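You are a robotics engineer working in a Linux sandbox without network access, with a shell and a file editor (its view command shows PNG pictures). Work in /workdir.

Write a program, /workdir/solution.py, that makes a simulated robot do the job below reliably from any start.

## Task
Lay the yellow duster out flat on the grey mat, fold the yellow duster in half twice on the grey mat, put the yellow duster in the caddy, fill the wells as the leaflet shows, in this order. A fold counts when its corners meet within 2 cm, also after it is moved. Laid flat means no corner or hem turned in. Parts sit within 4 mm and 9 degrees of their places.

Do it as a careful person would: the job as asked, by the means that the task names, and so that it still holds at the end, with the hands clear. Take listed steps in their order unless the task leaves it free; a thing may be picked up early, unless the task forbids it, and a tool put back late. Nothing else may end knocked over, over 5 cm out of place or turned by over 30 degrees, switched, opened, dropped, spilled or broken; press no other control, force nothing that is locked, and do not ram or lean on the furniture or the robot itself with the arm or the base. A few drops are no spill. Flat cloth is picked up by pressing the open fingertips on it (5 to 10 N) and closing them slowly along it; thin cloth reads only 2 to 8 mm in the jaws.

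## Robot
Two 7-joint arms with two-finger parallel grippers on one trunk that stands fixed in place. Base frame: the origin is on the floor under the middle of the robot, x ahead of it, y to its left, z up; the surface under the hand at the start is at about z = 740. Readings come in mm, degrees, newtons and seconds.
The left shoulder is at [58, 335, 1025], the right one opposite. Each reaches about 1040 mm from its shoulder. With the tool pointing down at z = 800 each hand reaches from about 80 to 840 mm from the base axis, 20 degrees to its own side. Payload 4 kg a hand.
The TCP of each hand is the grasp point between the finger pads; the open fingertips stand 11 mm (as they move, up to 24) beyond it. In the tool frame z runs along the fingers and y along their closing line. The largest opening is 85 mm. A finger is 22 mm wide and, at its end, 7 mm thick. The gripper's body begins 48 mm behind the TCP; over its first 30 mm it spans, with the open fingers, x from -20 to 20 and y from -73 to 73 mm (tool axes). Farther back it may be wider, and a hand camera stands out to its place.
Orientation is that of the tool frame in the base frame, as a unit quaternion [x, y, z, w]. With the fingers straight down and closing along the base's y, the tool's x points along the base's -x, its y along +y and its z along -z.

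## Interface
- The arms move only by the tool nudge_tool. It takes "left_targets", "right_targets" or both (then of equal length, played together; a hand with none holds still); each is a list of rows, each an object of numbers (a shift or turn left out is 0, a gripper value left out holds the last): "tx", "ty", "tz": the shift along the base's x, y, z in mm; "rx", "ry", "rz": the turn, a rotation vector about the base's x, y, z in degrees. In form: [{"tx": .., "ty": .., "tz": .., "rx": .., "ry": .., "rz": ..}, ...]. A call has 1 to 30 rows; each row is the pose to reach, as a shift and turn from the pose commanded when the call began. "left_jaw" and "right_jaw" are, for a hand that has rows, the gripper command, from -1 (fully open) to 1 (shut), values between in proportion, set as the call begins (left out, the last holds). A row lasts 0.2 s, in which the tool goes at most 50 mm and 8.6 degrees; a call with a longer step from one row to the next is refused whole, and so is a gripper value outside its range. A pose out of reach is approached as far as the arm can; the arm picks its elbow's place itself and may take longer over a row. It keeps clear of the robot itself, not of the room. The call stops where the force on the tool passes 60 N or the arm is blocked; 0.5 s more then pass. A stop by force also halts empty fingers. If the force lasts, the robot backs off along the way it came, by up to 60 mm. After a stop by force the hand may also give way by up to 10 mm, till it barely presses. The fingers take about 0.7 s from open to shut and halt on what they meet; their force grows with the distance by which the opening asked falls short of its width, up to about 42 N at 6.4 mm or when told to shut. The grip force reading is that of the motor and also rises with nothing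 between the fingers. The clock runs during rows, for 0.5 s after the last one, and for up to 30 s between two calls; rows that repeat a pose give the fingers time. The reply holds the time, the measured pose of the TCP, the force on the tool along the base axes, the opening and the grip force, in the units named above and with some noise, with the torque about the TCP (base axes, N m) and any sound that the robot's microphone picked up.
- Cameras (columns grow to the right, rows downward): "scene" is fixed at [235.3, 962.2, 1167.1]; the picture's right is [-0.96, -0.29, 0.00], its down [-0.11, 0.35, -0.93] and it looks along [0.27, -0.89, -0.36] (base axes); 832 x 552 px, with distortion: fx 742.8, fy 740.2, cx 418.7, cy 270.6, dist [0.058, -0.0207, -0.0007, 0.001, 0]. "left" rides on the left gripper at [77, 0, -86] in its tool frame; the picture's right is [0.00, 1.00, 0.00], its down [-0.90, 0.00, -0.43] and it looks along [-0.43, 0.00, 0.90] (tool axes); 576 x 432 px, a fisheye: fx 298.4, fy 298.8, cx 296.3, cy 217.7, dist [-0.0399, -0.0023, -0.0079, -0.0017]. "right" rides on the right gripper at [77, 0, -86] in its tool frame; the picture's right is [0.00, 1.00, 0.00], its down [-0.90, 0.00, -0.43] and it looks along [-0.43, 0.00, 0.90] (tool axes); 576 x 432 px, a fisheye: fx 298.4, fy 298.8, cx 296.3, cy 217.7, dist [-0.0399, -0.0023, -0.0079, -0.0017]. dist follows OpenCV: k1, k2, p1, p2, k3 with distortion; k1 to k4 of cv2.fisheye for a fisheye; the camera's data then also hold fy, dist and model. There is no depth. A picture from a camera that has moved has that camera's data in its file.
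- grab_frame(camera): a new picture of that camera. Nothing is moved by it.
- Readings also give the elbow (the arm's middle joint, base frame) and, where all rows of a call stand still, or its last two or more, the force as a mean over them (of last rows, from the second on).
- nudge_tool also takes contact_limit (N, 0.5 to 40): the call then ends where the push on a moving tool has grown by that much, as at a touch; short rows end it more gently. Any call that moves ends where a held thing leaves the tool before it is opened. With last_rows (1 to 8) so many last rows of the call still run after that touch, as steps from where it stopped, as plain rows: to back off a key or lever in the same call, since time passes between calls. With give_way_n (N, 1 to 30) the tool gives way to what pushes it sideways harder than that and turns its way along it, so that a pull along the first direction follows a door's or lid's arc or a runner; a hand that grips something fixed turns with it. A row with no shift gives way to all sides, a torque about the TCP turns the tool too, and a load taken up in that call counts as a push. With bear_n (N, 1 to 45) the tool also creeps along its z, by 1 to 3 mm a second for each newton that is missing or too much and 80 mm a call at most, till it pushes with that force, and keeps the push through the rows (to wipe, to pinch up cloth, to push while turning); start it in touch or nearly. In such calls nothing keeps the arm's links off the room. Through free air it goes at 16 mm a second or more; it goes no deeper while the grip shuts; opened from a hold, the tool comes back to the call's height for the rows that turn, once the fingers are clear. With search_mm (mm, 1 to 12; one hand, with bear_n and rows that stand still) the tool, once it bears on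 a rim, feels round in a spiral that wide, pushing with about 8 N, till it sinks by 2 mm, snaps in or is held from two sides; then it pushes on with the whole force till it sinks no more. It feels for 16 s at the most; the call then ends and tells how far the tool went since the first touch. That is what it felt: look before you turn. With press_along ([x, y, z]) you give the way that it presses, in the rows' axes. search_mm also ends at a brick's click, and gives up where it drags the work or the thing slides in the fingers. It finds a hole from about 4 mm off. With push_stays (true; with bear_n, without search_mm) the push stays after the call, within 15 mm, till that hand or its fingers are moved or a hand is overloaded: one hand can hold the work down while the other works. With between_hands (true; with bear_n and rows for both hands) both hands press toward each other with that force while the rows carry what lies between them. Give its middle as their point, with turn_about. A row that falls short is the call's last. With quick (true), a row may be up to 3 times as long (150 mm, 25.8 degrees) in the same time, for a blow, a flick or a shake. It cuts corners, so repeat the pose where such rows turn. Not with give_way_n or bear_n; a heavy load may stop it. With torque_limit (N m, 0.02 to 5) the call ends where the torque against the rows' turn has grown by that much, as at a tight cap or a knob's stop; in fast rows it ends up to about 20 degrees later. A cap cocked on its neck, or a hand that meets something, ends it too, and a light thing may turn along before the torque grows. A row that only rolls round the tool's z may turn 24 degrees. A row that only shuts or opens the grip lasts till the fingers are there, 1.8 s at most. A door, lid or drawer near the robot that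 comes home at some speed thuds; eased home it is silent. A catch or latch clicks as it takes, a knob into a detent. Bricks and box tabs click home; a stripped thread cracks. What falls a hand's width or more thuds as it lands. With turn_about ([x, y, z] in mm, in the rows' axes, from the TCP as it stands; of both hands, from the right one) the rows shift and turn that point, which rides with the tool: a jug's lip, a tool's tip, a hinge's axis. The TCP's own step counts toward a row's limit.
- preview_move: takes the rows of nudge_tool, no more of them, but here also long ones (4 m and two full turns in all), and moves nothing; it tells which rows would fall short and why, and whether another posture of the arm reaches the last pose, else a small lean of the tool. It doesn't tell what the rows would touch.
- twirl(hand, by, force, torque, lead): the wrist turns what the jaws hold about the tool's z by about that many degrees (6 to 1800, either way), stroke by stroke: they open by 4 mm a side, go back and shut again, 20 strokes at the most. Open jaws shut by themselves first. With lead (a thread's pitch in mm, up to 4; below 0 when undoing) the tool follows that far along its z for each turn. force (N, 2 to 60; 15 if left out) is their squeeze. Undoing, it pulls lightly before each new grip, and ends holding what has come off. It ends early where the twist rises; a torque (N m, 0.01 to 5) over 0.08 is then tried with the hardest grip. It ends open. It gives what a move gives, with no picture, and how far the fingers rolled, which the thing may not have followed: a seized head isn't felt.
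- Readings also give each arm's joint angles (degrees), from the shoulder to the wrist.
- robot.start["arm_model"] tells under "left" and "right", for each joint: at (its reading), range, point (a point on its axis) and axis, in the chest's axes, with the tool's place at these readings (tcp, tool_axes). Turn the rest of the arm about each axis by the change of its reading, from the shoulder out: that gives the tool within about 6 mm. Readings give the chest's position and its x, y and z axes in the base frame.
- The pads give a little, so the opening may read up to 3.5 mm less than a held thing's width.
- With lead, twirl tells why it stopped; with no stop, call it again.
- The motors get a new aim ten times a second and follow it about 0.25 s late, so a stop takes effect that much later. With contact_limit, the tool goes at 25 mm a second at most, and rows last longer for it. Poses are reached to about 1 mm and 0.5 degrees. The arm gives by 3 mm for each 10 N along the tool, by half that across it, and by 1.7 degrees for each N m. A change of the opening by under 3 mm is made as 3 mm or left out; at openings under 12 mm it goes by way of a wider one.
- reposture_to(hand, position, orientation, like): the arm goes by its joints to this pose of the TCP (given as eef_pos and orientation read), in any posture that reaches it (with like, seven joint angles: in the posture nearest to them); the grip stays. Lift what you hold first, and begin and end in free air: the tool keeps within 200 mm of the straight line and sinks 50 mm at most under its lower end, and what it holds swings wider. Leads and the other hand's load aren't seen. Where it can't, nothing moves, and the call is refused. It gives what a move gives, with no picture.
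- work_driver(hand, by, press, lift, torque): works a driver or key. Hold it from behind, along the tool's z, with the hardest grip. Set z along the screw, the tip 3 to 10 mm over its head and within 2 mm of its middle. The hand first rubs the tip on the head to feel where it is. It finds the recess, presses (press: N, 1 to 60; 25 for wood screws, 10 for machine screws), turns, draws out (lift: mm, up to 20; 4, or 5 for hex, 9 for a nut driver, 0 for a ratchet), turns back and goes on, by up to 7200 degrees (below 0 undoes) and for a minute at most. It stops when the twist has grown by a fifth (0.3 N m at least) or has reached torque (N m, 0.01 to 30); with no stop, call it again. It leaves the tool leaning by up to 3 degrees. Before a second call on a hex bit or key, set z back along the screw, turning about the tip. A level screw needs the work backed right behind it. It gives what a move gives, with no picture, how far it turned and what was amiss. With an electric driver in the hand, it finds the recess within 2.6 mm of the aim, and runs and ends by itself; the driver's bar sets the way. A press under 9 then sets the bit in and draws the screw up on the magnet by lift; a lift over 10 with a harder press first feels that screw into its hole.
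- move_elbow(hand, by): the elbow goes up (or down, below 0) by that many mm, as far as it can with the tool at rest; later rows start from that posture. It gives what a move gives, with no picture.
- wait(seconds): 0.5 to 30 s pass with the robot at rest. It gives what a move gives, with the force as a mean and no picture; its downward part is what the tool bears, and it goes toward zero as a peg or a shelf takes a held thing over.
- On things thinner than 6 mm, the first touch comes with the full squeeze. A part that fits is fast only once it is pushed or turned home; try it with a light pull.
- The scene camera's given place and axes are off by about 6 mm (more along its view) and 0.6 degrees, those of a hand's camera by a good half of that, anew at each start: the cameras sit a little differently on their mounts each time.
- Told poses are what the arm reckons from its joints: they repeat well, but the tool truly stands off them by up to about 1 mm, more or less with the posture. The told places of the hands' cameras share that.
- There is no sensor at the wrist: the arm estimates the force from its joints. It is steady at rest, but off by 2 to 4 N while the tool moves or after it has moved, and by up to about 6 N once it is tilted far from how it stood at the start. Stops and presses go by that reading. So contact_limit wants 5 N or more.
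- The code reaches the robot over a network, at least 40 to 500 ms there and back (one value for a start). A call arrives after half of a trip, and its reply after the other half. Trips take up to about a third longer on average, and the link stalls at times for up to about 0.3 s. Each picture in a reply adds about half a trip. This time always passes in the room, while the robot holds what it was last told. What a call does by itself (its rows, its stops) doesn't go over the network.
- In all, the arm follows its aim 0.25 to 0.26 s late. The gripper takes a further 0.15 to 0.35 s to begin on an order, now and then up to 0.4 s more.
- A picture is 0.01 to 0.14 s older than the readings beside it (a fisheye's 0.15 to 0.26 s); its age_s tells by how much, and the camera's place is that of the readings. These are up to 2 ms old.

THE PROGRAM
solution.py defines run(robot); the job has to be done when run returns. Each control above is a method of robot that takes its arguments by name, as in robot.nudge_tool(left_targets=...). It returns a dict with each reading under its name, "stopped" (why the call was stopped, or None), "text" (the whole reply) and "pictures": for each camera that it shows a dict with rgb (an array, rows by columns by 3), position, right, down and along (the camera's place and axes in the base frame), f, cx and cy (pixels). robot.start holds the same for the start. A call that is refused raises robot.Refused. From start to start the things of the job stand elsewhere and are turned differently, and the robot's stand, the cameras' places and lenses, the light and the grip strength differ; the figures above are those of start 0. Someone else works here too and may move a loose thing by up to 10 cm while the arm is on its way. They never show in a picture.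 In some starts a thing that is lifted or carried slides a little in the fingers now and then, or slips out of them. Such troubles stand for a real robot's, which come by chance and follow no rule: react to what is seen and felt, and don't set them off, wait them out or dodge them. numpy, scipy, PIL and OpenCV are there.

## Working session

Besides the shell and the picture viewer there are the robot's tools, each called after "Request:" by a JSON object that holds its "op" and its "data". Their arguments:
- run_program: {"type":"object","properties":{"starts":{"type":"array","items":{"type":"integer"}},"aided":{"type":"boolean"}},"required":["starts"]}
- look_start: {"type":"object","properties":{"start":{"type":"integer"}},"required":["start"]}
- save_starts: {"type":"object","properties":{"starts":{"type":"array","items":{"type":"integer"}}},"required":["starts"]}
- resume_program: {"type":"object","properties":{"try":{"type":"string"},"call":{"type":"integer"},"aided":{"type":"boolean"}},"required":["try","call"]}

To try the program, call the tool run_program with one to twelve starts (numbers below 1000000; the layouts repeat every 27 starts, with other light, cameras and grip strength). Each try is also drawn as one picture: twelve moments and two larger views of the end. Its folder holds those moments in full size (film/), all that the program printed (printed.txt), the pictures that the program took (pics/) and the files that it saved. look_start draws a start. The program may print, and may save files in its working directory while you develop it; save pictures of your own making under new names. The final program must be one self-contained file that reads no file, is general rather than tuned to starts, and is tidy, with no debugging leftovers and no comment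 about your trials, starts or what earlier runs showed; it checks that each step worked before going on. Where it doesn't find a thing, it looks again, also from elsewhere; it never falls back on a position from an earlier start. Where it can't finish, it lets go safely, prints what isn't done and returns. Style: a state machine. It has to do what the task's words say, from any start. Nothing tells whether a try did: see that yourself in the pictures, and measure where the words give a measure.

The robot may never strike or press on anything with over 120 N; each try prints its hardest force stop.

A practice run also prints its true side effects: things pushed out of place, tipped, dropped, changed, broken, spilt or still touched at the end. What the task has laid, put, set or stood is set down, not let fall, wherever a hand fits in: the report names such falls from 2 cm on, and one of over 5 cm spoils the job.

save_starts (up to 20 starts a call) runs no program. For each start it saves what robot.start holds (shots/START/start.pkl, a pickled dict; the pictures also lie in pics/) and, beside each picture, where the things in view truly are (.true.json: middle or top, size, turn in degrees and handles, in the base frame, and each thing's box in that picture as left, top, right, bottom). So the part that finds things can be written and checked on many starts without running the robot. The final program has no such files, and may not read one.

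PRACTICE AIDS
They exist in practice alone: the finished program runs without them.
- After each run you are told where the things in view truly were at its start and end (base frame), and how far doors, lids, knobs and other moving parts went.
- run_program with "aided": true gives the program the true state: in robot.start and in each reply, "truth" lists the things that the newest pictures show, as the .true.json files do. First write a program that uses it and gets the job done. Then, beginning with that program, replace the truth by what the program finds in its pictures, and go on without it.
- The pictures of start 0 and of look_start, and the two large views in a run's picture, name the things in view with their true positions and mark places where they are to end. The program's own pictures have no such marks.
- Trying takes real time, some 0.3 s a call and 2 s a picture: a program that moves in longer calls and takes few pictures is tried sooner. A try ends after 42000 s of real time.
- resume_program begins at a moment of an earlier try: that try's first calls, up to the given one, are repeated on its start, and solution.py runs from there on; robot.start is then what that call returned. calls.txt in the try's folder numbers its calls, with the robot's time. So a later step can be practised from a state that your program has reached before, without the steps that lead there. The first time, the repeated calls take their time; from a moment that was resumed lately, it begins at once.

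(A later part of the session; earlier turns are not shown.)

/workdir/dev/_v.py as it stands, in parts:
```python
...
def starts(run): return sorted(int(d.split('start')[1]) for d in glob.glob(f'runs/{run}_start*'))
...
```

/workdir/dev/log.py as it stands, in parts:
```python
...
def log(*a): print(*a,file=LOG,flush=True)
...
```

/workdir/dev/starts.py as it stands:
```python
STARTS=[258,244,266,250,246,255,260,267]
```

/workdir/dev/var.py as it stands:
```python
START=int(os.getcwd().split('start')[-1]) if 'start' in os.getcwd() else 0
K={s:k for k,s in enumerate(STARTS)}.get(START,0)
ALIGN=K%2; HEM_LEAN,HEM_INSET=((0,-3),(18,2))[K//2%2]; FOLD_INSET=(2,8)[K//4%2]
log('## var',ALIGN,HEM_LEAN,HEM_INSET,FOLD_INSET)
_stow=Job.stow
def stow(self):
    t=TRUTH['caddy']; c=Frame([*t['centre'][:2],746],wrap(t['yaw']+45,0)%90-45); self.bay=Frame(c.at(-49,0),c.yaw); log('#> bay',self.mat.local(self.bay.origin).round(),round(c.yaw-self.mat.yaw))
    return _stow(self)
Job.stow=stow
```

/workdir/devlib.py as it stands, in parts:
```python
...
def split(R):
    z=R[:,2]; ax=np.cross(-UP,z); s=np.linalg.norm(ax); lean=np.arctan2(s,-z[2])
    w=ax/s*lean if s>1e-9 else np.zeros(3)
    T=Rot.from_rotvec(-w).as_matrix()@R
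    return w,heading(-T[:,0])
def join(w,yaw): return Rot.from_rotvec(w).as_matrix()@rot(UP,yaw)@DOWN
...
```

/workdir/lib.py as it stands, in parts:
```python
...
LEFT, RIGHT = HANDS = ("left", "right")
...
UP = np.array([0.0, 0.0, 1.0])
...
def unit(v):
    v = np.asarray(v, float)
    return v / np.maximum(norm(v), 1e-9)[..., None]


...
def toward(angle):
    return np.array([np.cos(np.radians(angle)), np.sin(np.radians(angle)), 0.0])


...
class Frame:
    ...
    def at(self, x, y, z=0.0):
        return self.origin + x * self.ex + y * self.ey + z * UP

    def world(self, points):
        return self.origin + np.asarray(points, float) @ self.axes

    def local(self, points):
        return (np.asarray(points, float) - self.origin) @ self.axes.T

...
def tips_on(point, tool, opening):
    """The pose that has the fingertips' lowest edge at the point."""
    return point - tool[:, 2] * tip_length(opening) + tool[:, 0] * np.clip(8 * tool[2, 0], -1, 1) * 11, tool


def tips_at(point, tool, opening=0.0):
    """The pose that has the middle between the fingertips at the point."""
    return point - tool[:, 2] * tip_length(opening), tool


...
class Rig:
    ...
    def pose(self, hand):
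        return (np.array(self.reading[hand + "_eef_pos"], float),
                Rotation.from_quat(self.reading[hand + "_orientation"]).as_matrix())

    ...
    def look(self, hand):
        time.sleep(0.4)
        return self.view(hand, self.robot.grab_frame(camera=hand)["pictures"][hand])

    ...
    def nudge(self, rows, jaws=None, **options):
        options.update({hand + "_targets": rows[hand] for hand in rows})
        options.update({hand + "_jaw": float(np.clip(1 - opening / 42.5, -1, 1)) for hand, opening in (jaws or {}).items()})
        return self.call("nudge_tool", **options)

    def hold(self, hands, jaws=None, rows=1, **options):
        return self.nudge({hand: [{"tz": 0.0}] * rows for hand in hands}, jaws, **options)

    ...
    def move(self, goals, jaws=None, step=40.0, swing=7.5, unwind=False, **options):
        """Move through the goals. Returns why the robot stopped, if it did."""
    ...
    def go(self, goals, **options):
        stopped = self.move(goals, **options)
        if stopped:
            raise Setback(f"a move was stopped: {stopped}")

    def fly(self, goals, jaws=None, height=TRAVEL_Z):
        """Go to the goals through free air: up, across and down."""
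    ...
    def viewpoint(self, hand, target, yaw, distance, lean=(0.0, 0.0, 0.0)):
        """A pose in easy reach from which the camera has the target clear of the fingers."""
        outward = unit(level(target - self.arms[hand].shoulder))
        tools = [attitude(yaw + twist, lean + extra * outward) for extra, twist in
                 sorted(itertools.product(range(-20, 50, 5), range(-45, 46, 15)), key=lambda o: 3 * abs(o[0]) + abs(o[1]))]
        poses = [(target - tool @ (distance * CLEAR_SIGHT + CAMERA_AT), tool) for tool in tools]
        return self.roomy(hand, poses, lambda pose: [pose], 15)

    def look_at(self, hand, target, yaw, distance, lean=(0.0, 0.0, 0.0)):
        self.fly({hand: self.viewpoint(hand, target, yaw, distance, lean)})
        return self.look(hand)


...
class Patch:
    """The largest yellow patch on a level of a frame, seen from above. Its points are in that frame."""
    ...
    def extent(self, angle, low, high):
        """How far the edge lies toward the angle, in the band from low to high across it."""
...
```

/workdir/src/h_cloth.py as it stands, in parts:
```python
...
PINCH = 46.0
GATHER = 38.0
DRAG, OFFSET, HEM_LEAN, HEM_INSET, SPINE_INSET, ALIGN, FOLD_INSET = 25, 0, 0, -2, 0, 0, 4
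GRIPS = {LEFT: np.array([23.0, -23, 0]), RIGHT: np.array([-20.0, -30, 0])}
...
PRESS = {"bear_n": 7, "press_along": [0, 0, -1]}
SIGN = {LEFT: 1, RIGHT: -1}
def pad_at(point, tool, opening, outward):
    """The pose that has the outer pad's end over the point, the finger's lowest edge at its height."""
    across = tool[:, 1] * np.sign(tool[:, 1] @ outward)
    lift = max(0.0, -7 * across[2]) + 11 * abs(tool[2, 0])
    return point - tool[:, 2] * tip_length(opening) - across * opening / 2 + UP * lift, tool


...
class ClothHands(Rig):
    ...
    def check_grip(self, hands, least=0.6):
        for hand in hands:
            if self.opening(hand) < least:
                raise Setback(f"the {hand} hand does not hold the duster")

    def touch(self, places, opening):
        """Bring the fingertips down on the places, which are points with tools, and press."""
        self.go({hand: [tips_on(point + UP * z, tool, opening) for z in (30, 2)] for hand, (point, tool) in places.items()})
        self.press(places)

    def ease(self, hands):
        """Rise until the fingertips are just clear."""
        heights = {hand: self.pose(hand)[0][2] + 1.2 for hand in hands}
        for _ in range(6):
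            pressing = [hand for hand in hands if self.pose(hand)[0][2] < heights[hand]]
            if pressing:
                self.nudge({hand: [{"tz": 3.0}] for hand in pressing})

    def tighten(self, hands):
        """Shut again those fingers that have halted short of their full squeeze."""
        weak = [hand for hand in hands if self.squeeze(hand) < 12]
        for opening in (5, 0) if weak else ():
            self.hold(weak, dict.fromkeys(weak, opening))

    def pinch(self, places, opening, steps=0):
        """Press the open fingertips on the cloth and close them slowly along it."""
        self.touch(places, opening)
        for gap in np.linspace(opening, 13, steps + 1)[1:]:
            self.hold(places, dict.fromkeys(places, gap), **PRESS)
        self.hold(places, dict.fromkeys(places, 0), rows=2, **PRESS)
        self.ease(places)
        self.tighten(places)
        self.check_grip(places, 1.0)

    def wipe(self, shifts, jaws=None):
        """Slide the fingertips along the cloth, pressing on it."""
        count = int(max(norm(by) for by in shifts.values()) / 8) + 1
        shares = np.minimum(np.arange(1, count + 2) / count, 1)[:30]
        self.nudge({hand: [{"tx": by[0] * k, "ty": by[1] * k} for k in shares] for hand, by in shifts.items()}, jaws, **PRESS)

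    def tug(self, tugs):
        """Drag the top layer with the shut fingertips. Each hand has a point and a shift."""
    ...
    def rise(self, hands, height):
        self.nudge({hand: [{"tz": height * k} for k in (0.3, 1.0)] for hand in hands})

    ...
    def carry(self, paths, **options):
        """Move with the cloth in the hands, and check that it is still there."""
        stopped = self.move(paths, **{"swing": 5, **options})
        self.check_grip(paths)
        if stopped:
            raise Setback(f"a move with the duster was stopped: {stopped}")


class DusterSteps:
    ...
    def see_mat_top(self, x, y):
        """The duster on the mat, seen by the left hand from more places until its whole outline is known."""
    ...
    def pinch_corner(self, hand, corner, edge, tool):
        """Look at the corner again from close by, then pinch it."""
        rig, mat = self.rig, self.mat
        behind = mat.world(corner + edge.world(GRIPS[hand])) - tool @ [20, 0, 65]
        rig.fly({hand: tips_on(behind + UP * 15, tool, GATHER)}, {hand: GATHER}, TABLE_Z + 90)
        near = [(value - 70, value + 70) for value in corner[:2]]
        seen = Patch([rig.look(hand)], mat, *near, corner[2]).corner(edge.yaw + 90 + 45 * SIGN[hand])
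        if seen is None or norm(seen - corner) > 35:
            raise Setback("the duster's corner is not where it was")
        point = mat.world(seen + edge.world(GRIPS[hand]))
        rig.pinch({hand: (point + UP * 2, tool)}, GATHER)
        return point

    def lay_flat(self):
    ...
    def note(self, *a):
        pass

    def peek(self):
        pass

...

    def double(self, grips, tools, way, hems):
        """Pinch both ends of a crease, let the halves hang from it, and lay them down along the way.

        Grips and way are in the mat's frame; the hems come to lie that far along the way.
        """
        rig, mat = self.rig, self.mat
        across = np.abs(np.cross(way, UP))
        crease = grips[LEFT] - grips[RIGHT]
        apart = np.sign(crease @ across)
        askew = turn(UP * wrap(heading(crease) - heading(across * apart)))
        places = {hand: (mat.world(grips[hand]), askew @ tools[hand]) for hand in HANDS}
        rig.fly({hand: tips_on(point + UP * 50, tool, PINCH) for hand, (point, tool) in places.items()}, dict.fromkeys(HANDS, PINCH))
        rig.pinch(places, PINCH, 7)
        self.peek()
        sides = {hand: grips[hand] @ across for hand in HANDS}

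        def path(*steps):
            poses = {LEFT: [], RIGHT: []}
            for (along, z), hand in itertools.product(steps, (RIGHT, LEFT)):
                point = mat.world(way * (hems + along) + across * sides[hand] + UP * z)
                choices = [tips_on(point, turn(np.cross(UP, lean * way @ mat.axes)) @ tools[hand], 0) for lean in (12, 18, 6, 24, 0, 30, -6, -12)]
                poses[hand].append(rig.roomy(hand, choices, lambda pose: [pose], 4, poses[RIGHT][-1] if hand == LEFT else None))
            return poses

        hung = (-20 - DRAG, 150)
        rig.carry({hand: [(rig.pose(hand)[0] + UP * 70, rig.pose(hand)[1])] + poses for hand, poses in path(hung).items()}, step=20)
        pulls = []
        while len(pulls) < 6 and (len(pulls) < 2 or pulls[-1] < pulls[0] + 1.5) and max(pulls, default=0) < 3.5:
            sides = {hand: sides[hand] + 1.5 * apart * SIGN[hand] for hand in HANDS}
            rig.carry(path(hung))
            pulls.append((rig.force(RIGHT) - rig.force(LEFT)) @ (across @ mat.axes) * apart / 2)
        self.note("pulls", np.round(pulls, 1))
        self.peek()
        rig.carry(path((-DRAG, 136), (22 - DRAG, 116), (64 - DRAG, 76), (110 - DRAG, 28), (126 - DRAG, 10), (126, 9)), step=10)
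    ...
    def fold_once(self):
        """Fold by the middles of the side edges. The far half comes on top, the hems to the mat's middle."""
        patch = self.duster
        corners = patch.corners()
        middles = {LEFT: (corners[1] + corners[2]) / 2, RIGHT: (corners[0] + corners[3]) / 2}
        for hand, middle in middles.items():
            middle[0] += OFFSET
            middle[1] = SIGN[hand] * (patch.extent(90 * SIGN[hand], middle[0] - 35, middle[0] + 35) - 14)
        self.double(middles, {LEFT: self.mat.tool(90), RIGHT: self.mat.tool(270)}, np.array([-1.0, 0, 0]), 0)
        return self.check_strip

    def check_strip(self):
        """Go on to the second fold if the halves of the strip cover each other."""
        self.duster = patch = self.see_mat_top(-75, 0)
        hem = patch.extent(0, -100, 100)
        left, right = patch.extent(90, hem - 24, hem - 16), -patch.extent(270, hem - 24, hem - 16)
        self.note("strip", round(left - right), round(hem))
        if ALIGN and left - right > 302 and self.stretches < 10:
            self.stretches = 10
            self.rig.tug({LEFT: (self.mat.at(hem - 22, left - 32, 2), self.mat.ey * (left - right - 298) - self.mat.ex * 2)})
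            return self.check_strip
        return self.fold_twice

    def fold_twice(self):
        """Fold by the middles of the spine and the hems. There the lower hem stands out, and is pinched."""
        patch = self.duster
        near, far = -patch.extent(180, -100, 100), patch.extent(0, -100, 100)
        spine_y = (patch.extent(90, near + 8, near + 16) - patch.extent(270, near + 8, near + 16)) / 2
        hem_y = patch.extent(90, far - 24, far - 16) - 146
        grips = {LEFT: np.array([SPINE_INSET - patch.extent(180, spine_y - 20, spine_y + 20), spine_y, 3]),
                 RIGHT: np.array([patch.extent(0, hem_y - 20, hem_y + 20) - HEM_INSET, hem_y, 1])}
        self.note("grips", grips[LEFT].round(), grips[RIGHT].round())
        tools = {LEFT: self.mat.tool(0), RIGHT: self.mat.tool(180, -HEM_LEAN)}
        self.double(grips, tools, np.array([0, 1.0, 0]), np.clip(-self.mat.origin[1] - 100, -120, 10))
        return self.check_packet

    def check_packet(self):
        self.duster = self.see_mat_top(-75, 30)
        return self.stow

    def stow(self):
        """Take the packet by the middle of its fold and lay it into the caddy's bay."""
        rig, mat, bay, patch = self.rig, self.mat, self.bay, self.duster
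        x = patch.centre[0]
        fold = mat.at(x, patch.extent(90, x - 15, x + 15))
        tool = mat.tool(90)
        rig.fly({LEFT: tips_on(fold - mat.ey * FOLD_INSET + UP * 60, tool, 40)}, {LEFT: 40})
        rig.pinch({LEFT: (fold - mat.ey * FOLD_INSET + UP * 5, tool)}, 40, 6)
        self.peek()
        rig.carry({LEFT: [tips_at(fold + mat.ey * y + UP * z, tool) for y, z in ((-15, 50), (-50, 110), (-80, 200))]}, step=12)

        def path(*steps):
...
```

```bash
cd /workdir && cp src/h_cloth.py dev/h_cloth_082.py.txt && python - <<'E'
s=open('src/h_cloth.py').read()
s=s.replace('DRAG, OFFSET, HEM_LEAN, HEM_INSET, SPINE_INSET, ALIGN, FOLD_INSET = 25, 0, 0, -2, 0, 0, 4','DRAG, HEM_LEAN, HEM_INSET, SPINE_INSET, SEQ, STOW = 25, 18, 2, 3, 0, 0')
s=s.replace('            middle[0] += OFFSET\n','')
a=s.index('    def pinch(self, places'); b=s.index('    def wipe(')
s=s[:a]+'''    def pinch(self, places, opening, steps=0, order=None):
        """Press the open fingertips on the cloth and close them slowly along it."""
        self.touch(places, opening)
        for hands in order or [places]:
            for gap in np.linspace(opening, 13, steps + 1)[1:]:
                self.hold(places, dict.fromkeys(hands, gap), **PRESS)
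            self.hold(places, dict.fromkeys(hands, 0), rows=2, **PRESS)
        self.ease(places)
        self.tighten(places)

'''+s[b:]
s=s.replace('''        rig.pinch({hand: (point + UP * 2, tool)}, GATHER)
''','''        rig.pinch({hand: (point + UP * 2, tool)}, GATHER)
        rig.check_grip([hand], 1.0)
''')
s=s.replace('def double(self, grips, tools, way, hems):','def double(self, grips, tools, way, hems, order=None, opening=PINCH):')
s=s.replace('''        rig.fly({hand: tips_on(point + UP * 50, tool, PINCH) for hand, (point, tool) in places.items()}, dict.fromkeys(HANDS, PINCH))
        rig.pinch(places, PINCH, 7)
        self.peek()
''','''        rig.fly({hand: tips_on(point + UP * 50, tool, opening) for hand, (point, tool) in places.items()}, dict.fromkeys(HANDS, opening))
        rig.pinch(places, opening, int(opening / 6.5), order)
        self.peek()
        for attempt in range(3):
            rig.rise(HANDS, 25)
            lost = [hand for hand in HANDS if rig.opening(hand) < 1.0]
            self.note("lost", lost, rig.opening(LEFT), rig.opening(RIGHT))
            if not lost:
                break
            rig.nudge({hand: [{"tz": 0.0 if hand in lost else -22.0}] * 2 for hand in HANDS}, dict.fromkeys(lost, opening))
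            again = {hand: (places[hand][0] - 6 * (attempt + 1) * SIGN[hand] * unit(crease) @ mat.axes, places[hand][1]) for hand in lost}
            rig.pinch(again, opening, int(opening / 6.5))
            self.peek()
''')
s=s.replace("rig.pose(hand)[0] + UP * 70","rig.pose(hand)[0] + UP * 45")
a=s.index('    def check_strip(self)')
s=s[:a]+'''    def check_strip(self):
        """Go on to the second fold if the halves of the strip cover each other."""
        self.duster = patch = self.see_mat_top(-75, 0)
        hem = patch.extent(0, -100, 100)
        left, right = patch.extent(90, hem - 24, hem - 16), -patch.extent(270, hem - 24, hem - 16)
        self.note("strip", round(left), round(right), [round(patch.extent(0, y - 10, y + 10)) for y in (right + 15, (left + right) / 2, left - 15)],
                  [round(-patch.extent(180, y - 10, y + 10)) for y in (right + 15, (left + right) / 2, left - 15)])
        if self.stretches < 10:
            self.stretches = 10
            by = self.mat.ey * 5 - self.mat.ex * 11
            self.rig.tug({LEFT: (self.mat.at(hem - 65, left - 35, 3), by), RIGHT: (self.mat.at(hem - 65, right + 35, 3), by)})
            return self.check_strip
        return self.fold_twice

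    def fold_twice(self):
        """Fold by the middles of the spine and the hems. There the lower hem stands out, and is pinched."""
        patch = self.duster
        far = patch.extent(0, -100, 100)
        y = (patch.extent(90, far - 30, far - 20) - patch.extent(270, far - 30, far - 20)) / 2 + 2
        grips = {LEFT: np.array([SPINE_INSET - patch.extent(180, y - 20, y + 20), y, 3]),
                 RIGHT: np.array([patch.extent(0, y - 20, y + 20) - HEM_INSET, y, 1])}
        self.note("grips", grips[LEFT].round(), grips[RIGHT].round())
        tools = {LEFT: self.mat.tool(0), RIGHT: self.mat.tool(180, -HEM_LEAN)}
        self.double(grips, tools, np.array([0, 1.0, 0]), np.clip(-self.mat.origin[1] - 130, -120, -40),
                    [[RIGHT], [LEFT]] if SEQ == 1 else None, 78 if SEQ == 2 else PINCH)
        return self.check_packet

    def check_packet(self):
        self.duster = self.see_mat_top(-75, 30)
        return self.stow

    def stow(self):
        return (self.stow_by_corner, self.stow_by_fold)[STOW]()

    def stow_by_corner(self):
        rig, mat, bay, patch = self.rig, self.mat, self.bay, self.duster
        x, y, _ = patch.centre
        rig.fly({LEFT: rig.viewpoint(LEFT, mat.at(x - 75, y + 75), 135, 220)}, {LEFT: 84})
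        patch = Patch([rig.look(LEFT)], mat, (-300, 300), (-300, 300), 8)
        corner = np.array([-patch.extent(180, y + 10, y + 45), patch.extent(90, x - 45, x - 10), 0])
        inward = toward(-45)
        self.note("corner", corner.round())
        grip, tool = corner + inward * 25, mat.tool(135)
        rig.fly({LEFT: tips_on(mat.world(grip) + UP * 60, tool, 84)})
        rig.pinch({LEFT: (mat.world(grip), tool)}, 84, 10)
        self.peek()
        rig.carry({LEFT: [tips_at(mat.world(grip + inward * way + UP * z), tool) for way, z in ((5, 40),)]}, step=12)
        self.peek()
        rig.carry({LEFT: [tips_at(mat.world(grip + inward * way + UP * z), tool) for way, z in ((30, 100), (75, 165), (110, 235))]}, step=12)
        self.peek()

        def path(*steps):
            return {LEFT: [tips_at(bay.world(-inward * way + UP * z), bay.tool(135)) for way, z in steps]}

        rig.carry(path((-105, 235), (-105, 190)), step=20)
        self.peek()
        rig.carry(path((-80, 165), (-30, 120), (30, 65), (70, 22), (92, 6)), step=10)
        self.peek()
        rig.hold([LEFT], {LEFT: 45})
        rig.go(path((92, 120)), step=12)
        return self.check_stowed

    def stow_by_fold(self):
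        rig, mat, bay, patch = self.rig, self.mat, self.bay, self.duster
        x, y, _ = patch.centre
        rig.fly({LEFT: rig.viewpoint(LEFT, mat.at(x, y + 75), 0, 220)}, {LEFT: 50})
        patch = Patch([rig.look(LEFT)], mat, (-300, 300), (-300, 300), 12)
        fold = mat.at(x, patch.extent(90, x - 15, x + 15))
        self.note("fold", mat.local(fold).round())

        def reach(way, z, opening, lean=45):
            return {LEFT: pad_at(fold - mat.ey * way + UP * z, mat.tool(0, 0, -lean), opening, mat.ey)}

        rig.fly(reach(-15, 50, 50))
        rig.go(reach(-15, 1, 50), step=12)
        rig.go(reach(4, 1, 50), step=4)
        self.peek()
        for opening in (42, 34, 26, 18, 10, 0):
            rig.move(reach(4, 1 + (50 - opening) / 12, opening), {LEFT: opening}, step=2)
        rig.tighten([LEFT])
        self.peek()
        rig.carry({LEFT: tips_at(fold + UP * 45, mat.tool(0, 0, -45))}, step=10)
        self.peek()

        def path(*steps):
            return {LEFT: [tips_at(bay.at(0, y, z), bay.tool(0, 0, -lean)) for y, z, lean in steps]}

        rig.carry(path((-120, 48, 45), (-20, 48, 35)), step=12)
        self.peek()
        rig.carry(path((50, 35, 20), (72, 14, 10)), step=10)
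        self.peek()
        rig.move(path((72, 20, 10)), {LEFT: 20}, step=4)
        rig.go(path((78, 45, 10), (84, 120, 0)), step=12)
        return self.check_stowed

    def check_stowed(self):
        self.rig.look_at(LEFT, self.bay.origin, 90, 300)
        return None
'''
open('src/h_cloth.py','w').write(s)
v=open('dev/var.py').read().split('\n')
v[2]="SEQ=K%3; HEM_LEAN=(18,11)[K//3%2]; STOW=K//6%2"
v[3]="log('## var',SEQ,HEM_LEAN,STOW)"
open('dev/var.py','w').write('\n'.join(v))
lay=[1,15,7,3,12,17,24,23,6,9,2,5]
open('dev/starts.py','w').write('STARTS=%s\n'%[270+l for l in lay])
print([270+l for l in lay])
E
python build.py dev/log.py dev/starts.py dev/var.py && cat dev/_smoke.py dev/mock.py
```

```text
[271, 285, 277, 273, 282, 287, 294, 293, 276, 279, 272, 275]
import sys; sys.path.insert(0,'/workdir/dev')
from sv import *; import lib,mock
def fake(self,views,frame,xs,ys,z=1.0):
    P=np.array(SHAPE,float); o=np.concatenate([np.linspace(a,b,400) for a,b in zip(P,np.roll(P,-1,0))]); o=np.c_[o[:,:2],np.full(len(o),z)]
    self.outline=self.edge=o; self.is_edge=np.ones(len(o),bool); self.frame=frame; self.area=cv2.contourArea(np.float32(o[:,:2]))
    c,s,a=cv2.minAreaRect(np.float32(o[:,:2])); self.centre=np.array([*c,z]); self.yaw=wrap(4*a)/4; self.size=np.ptp(o@toward(self.yaw)),np.ptp(o@toward(self.yaw+90))
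lib.Patch.__init__=fake
box=lambda x0,x1,y0,y1:[[x1,y0],[x1,y1],[x0,y1],[x0,y0]]
for f in surveys():
    T=pickle.load(open(f,'rb'))['truth']; s=int(f.split('start')[1].split('/')[0])%27
    m=mock.Mock(lib,s); j=Job(m); j.mat=tframe(T); out=[]; j.bay=Frame(tframe(T,'caddy',746).at(-49,0),tframe(T,'caddy').yaw)
    for h in HANDS: j.rig.repose(h,(j.mat.at(-80, SIGN[h] * 290, 240), j.mat.tool(180 - SIGN[h] * 50)))
    C=j.mat.local(T['yellow duster']['own_corners']); e=unit(C[1]-C[2]); n=np.cross(e,UP); C[0]=C[1]+n*300; C[3]=C[2]+n*300
    for name,SHAPE in (('find_duster',C),('lay_flat',C),('check_flat',box(-148,150,-150,150)),('stretch',box(-148,150,-100,170)),('stretch',box(-148,150,-168,130)),('fold_once',box(-148,150,-150,150)),('check_strip',box(-150,0,-150,150)),('fold_twice',box(-150,0,-150,150)),('check_packet',box(-150,0,-60,90)),('stow',box(-150,0,-60,90)),('check_stowed',C)):
        m.minslack=99
        try: getattr(j,name)()
        except Setback as e: out.append(f'{name}!{e}')
        if m.minslack<0: out.append(f'{name}:{m.minslack:.0f} {m.worst}')
    if out: print(s,*out)
"""kinematic stand-in for smoke tests"""
import copy,pickle,numpy as np,time
from scipy.spatial.transform import Rotation as Rot
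time.sleep=lambda s:None
class Mock:
    class Refused(Exception): pass
    def __init__(s,lib,n=0):
        s.start=pickle.load(open(f'/workdir/shots/{n}/start.pkl','rb')); s.r={k:copy.deepcopy(v) for k,v in s.start.items() if k!='pictures'}; s.lib=lib; s.arms={h:lib.Arm(s.start,h) for h in ('left','right')}; s.minslack=99; s.r['stopped']=None; s.n=0
    def put(s,h,p,R):
        s.r[h+'_eef_pos']=list(p); s.r[h+'_orientation']=list(Rot.from_matrix(R).as_quat()); s.r[h+'_joint angles']=list(s.arms[h].joints((p,R))); sl=s.arms[h].slack((p,R)); s.worst=(h,np.round(p).tolist(),np.round(s.r[h+"_joint angles"]).tolist()) if sl<s.minslack else s.worst; s.minslack=min(s.minslack,sl)
    def nudge_tool(s,**k):
        s.n+=1
        assert len({len(k[h+'_targets']) for h in ('left','right') if h+'_targets' in k})==1
        for h in ('left','right'):
            if h+'_targets' not in k: assert h+'_jaw' not in k; continue
            p0=np.array(s.r[h+'_eef_pos']); R0=Rot.from_quat(s.r[h+'_orientation']).as_matrix(); last=np.zeros(3); lr=Rot.identity()
            assert 1<=len(k[h+'_targets'])<=30
            for row in k[h+'_targets']:
                t=np.array([row.get(a,0) for a in ('tx','ty','tz')]); r=Rot.from_rotvec([row.get(a,0) for a in ('rx','ry','rz')],degrees=True)
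                assert np.linalg.norm(t-last)<=50.01 and np.degrees((r*lr.inv()).magnitude())<=8.61,(t,last,np.degrees((r*lr.inv()).magnitude()))
                last,lr=t,r; s.put(h,p0+t,r.as_matrix()@R0)
            s.r[h+'_wrist_force']=[0,0,k.get('bear_n',0)]
            if h+'_jaw' in k: s.r[h+'_width']=max(2.0,(1-k[h+'_jaw'])*42.5); s.r[h+'_grip_force']=30
        return dict(s.r)
    def reposture_to(s,hand,position,orientation,like=None): s.put(hand,np.array(position),Rot.from_quat(orientation).as_matrix()); return dict(s.r)
    def preview_move(s,**k): return dict(s.r)
    def grab_frame(s,camera): return {'pictures':s.start['pictures']}
```

```bash
cd /workdir && sed -i 's/(70, 22), (92, 6))/(68, 22), (88, 6))/; s/path((92, 120))/path((88, 120))/' src/h_cloth.py && python build.py dev/log.py dev/starts.py dev/var.py && python -c "exec(open('dev/_smoke.py').read())" | grep -E '!|stow|twice' | cut -c1-250 | head -12; echo; python -c "
import lib; lib.STOW=1
exec(open('dev/_smoke.py').read())" | grep -oE '^[0-9]+|stow.*' | tr '\n' ' ' | cut -c1-900
```

```text
0 stow:-1 ('left', [490.0, -173.0, 1003.0], [50.0, 59.0, 0.0, 19.0, -0.0, 103.0, -4.0])
1 fold_twice:-2 ('left', [292.0, 53.0, 820.0], [41.0, 25.0, 0.0, 130.0, -37.0, 20.0, 177.0])
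3 fold_twice:-4 ('left', [335.0, 46.0, 811.0], [37.0, 30.0, 0.0, 124.0, -37.0, 21.0, 179.0])
4 fold_twice:-18 ('right', [630.0, -34.0, 844.0], [24.0, 80.0, 0.0, 2.0, -8.0, 114.0, -27.0]) check_packet:-18 ('right', [640.0, 41.0, 880.0], [33.0, 79.0, -0.0, 2.0, -0.0, 121.0, -35.0])
7 fold_twice:-4 ('left', [329.0, 46.0, 811.0], [37.0, 29.0, -0.0, 125.0, -38.0, 21.0, 179.0])
8 fold_twice:-18 ('right', [627.0, -4.0, 771.0], [26.0, 86.0, 0.0, 2.0, -9.0, 108.0, -29.0]) check_packet:-18 ('right', [626.0, -4.0, 893.0], [25.0, 76.0, 0.0, 2.0, -12.0, 113.0, -23.0])
9 stow:-18 ('left', [533.0, -148.0, 1003.0], [46.0, 66.0, -0.0, 2.0, 0.0, 112.0, -1.0])
13 fold_twice:-4 ('left', [438.0, 38.0, 781.0], [30.0, 40.0, -0.0, 107.0, -29.0, 29.0, 179.0])
14 fold_twice:-18 ('right', [639.0, 8.0, 785.0], [29.0, 85.0, -0.0, 2.0, -3.0, 112.0, -28.0]) check_packet:-18 ('right', [626.0, -57.0, 901.0], [32.0, 78.0, -0.0, 2.0, 15.0, 124.0, -17.0]) stow:-18 ('left', [596.0, -79.0, 1004.0], [38.0, 66.0, 0.0, 2
15 fold_twice:-5 ('left', [276.0, 40.0, 811.0], [45.0, 26.0, 0.0, 132.0, -46.0, 15.0, 180.0])
20 fold_twice:-4 ('left', [388.0, 66.0, 811.0], [30.0, 32.0, -0.0, 118.0, -32.0, 26.0, -179.0])
22 check_flat:-3 ('right', [722.0, 33.0, 880.0], [31.0, 70.0, 0.0, 17.0, 5.0, 84.0, -27.0]) stow:-6 ('left', [540.0, -133.0, 1003.0], [44.0, 61.0, -0.0, 14.0, 0.0, 105.0, -3.0])

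0 stow:-5 ('left', [465.0, 241.0, 836.0], [8.0, 30.0, 0.0, 111.0, -11.0, 38.0, -180.0]) 1 2 stow:-4 ('left', [459.0, 292.0, 869.0], [4.0, 26.0, -0.0, 110.0, -4.0, 44.0, 179.0]) 3 stow:-4 ('left', [434.0, 345.0, 879.0], [-3.0, 22.0, -0.0, 114.0, -2.0, 44.0, -179.0]) check_stowed:-4 ('left', [434.0, 345.0, 890.0], [-2.0, 21.0, -0.0, 114.0, 0.0, 46.0, 179.0]) 4 stow:-4 ('left', [570.0, 60.0, 880.0], [17.0, 41.0, -0.0, 84.0, -28.0, 52.0, 179.0]) check_stowed:-3 ('left', [581.0, 354.0, 890.0], [-2.0, 37.0, -0.0, 84.0, 0.0, 59.0, -178.0]) 6 stow:-4 ('left', [466.0, -59.0, 880.0], [31.0, 35.0, -0.0, 100.0, -45.0, 35.0, -179.0]) 7 stow:-2 ('left', [420.0, 49.0, 880.0], [25.0, 27.0, -0.0, 111.0, -35.0, 38.0, -177.0]) check_stowed:-0 ('left', [437.0, 360.0, 890.0], [-4.0, 21.0, 0.0, 113.0, 0.0, 46.0, -175.0]) 8 stow:-2 ('left', [569.0, 92.0, 880.0], [14.0, 40.0, 0.0, 86.0, -28.0, 53.0, -177.0]) ch
```

```bash
cd /workdir && python - <<'E'
s=open('src/h_cloth.py').read()
s=s.replace('mat.at(x, y + 75), 0, 220','mat.at(x, y + 75), 180, 220').replace('mat.tool(0, 0, -lean)','mat.tool(180, 0, -lean)').replace('mat.tool(0, 0, -45)','mat.tool(180, 0, -45)').replace('bay.tool(0, 0, -lean)','bay.tool(180, 0, -lean)')
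s=s.replace('''[tips_at(mat.world(grip + inward * way + UP * z), tool) for way, z in ((30, 100), (75, 165), (110, 235))]''','''[tips_at(mat.world(grip + inward * way + UP * z), tool) for way, z in ((30, 100), (70, 165), (80, 235))]''')
open('src/h_cloth.py','w').write(s)
E
python build.py dev/log.py dev/starts.py dev/var.py; python -c "
import lib; lib.STOW=1
exec(open('dev/_smoke.py').read())" | grep -oE '^[0-9]+|stow.*' | tr '\n' ' ' | cut -c1-500
```

```text
1 3 4 7 8 13 14 15 16 20 21 22 23 
```

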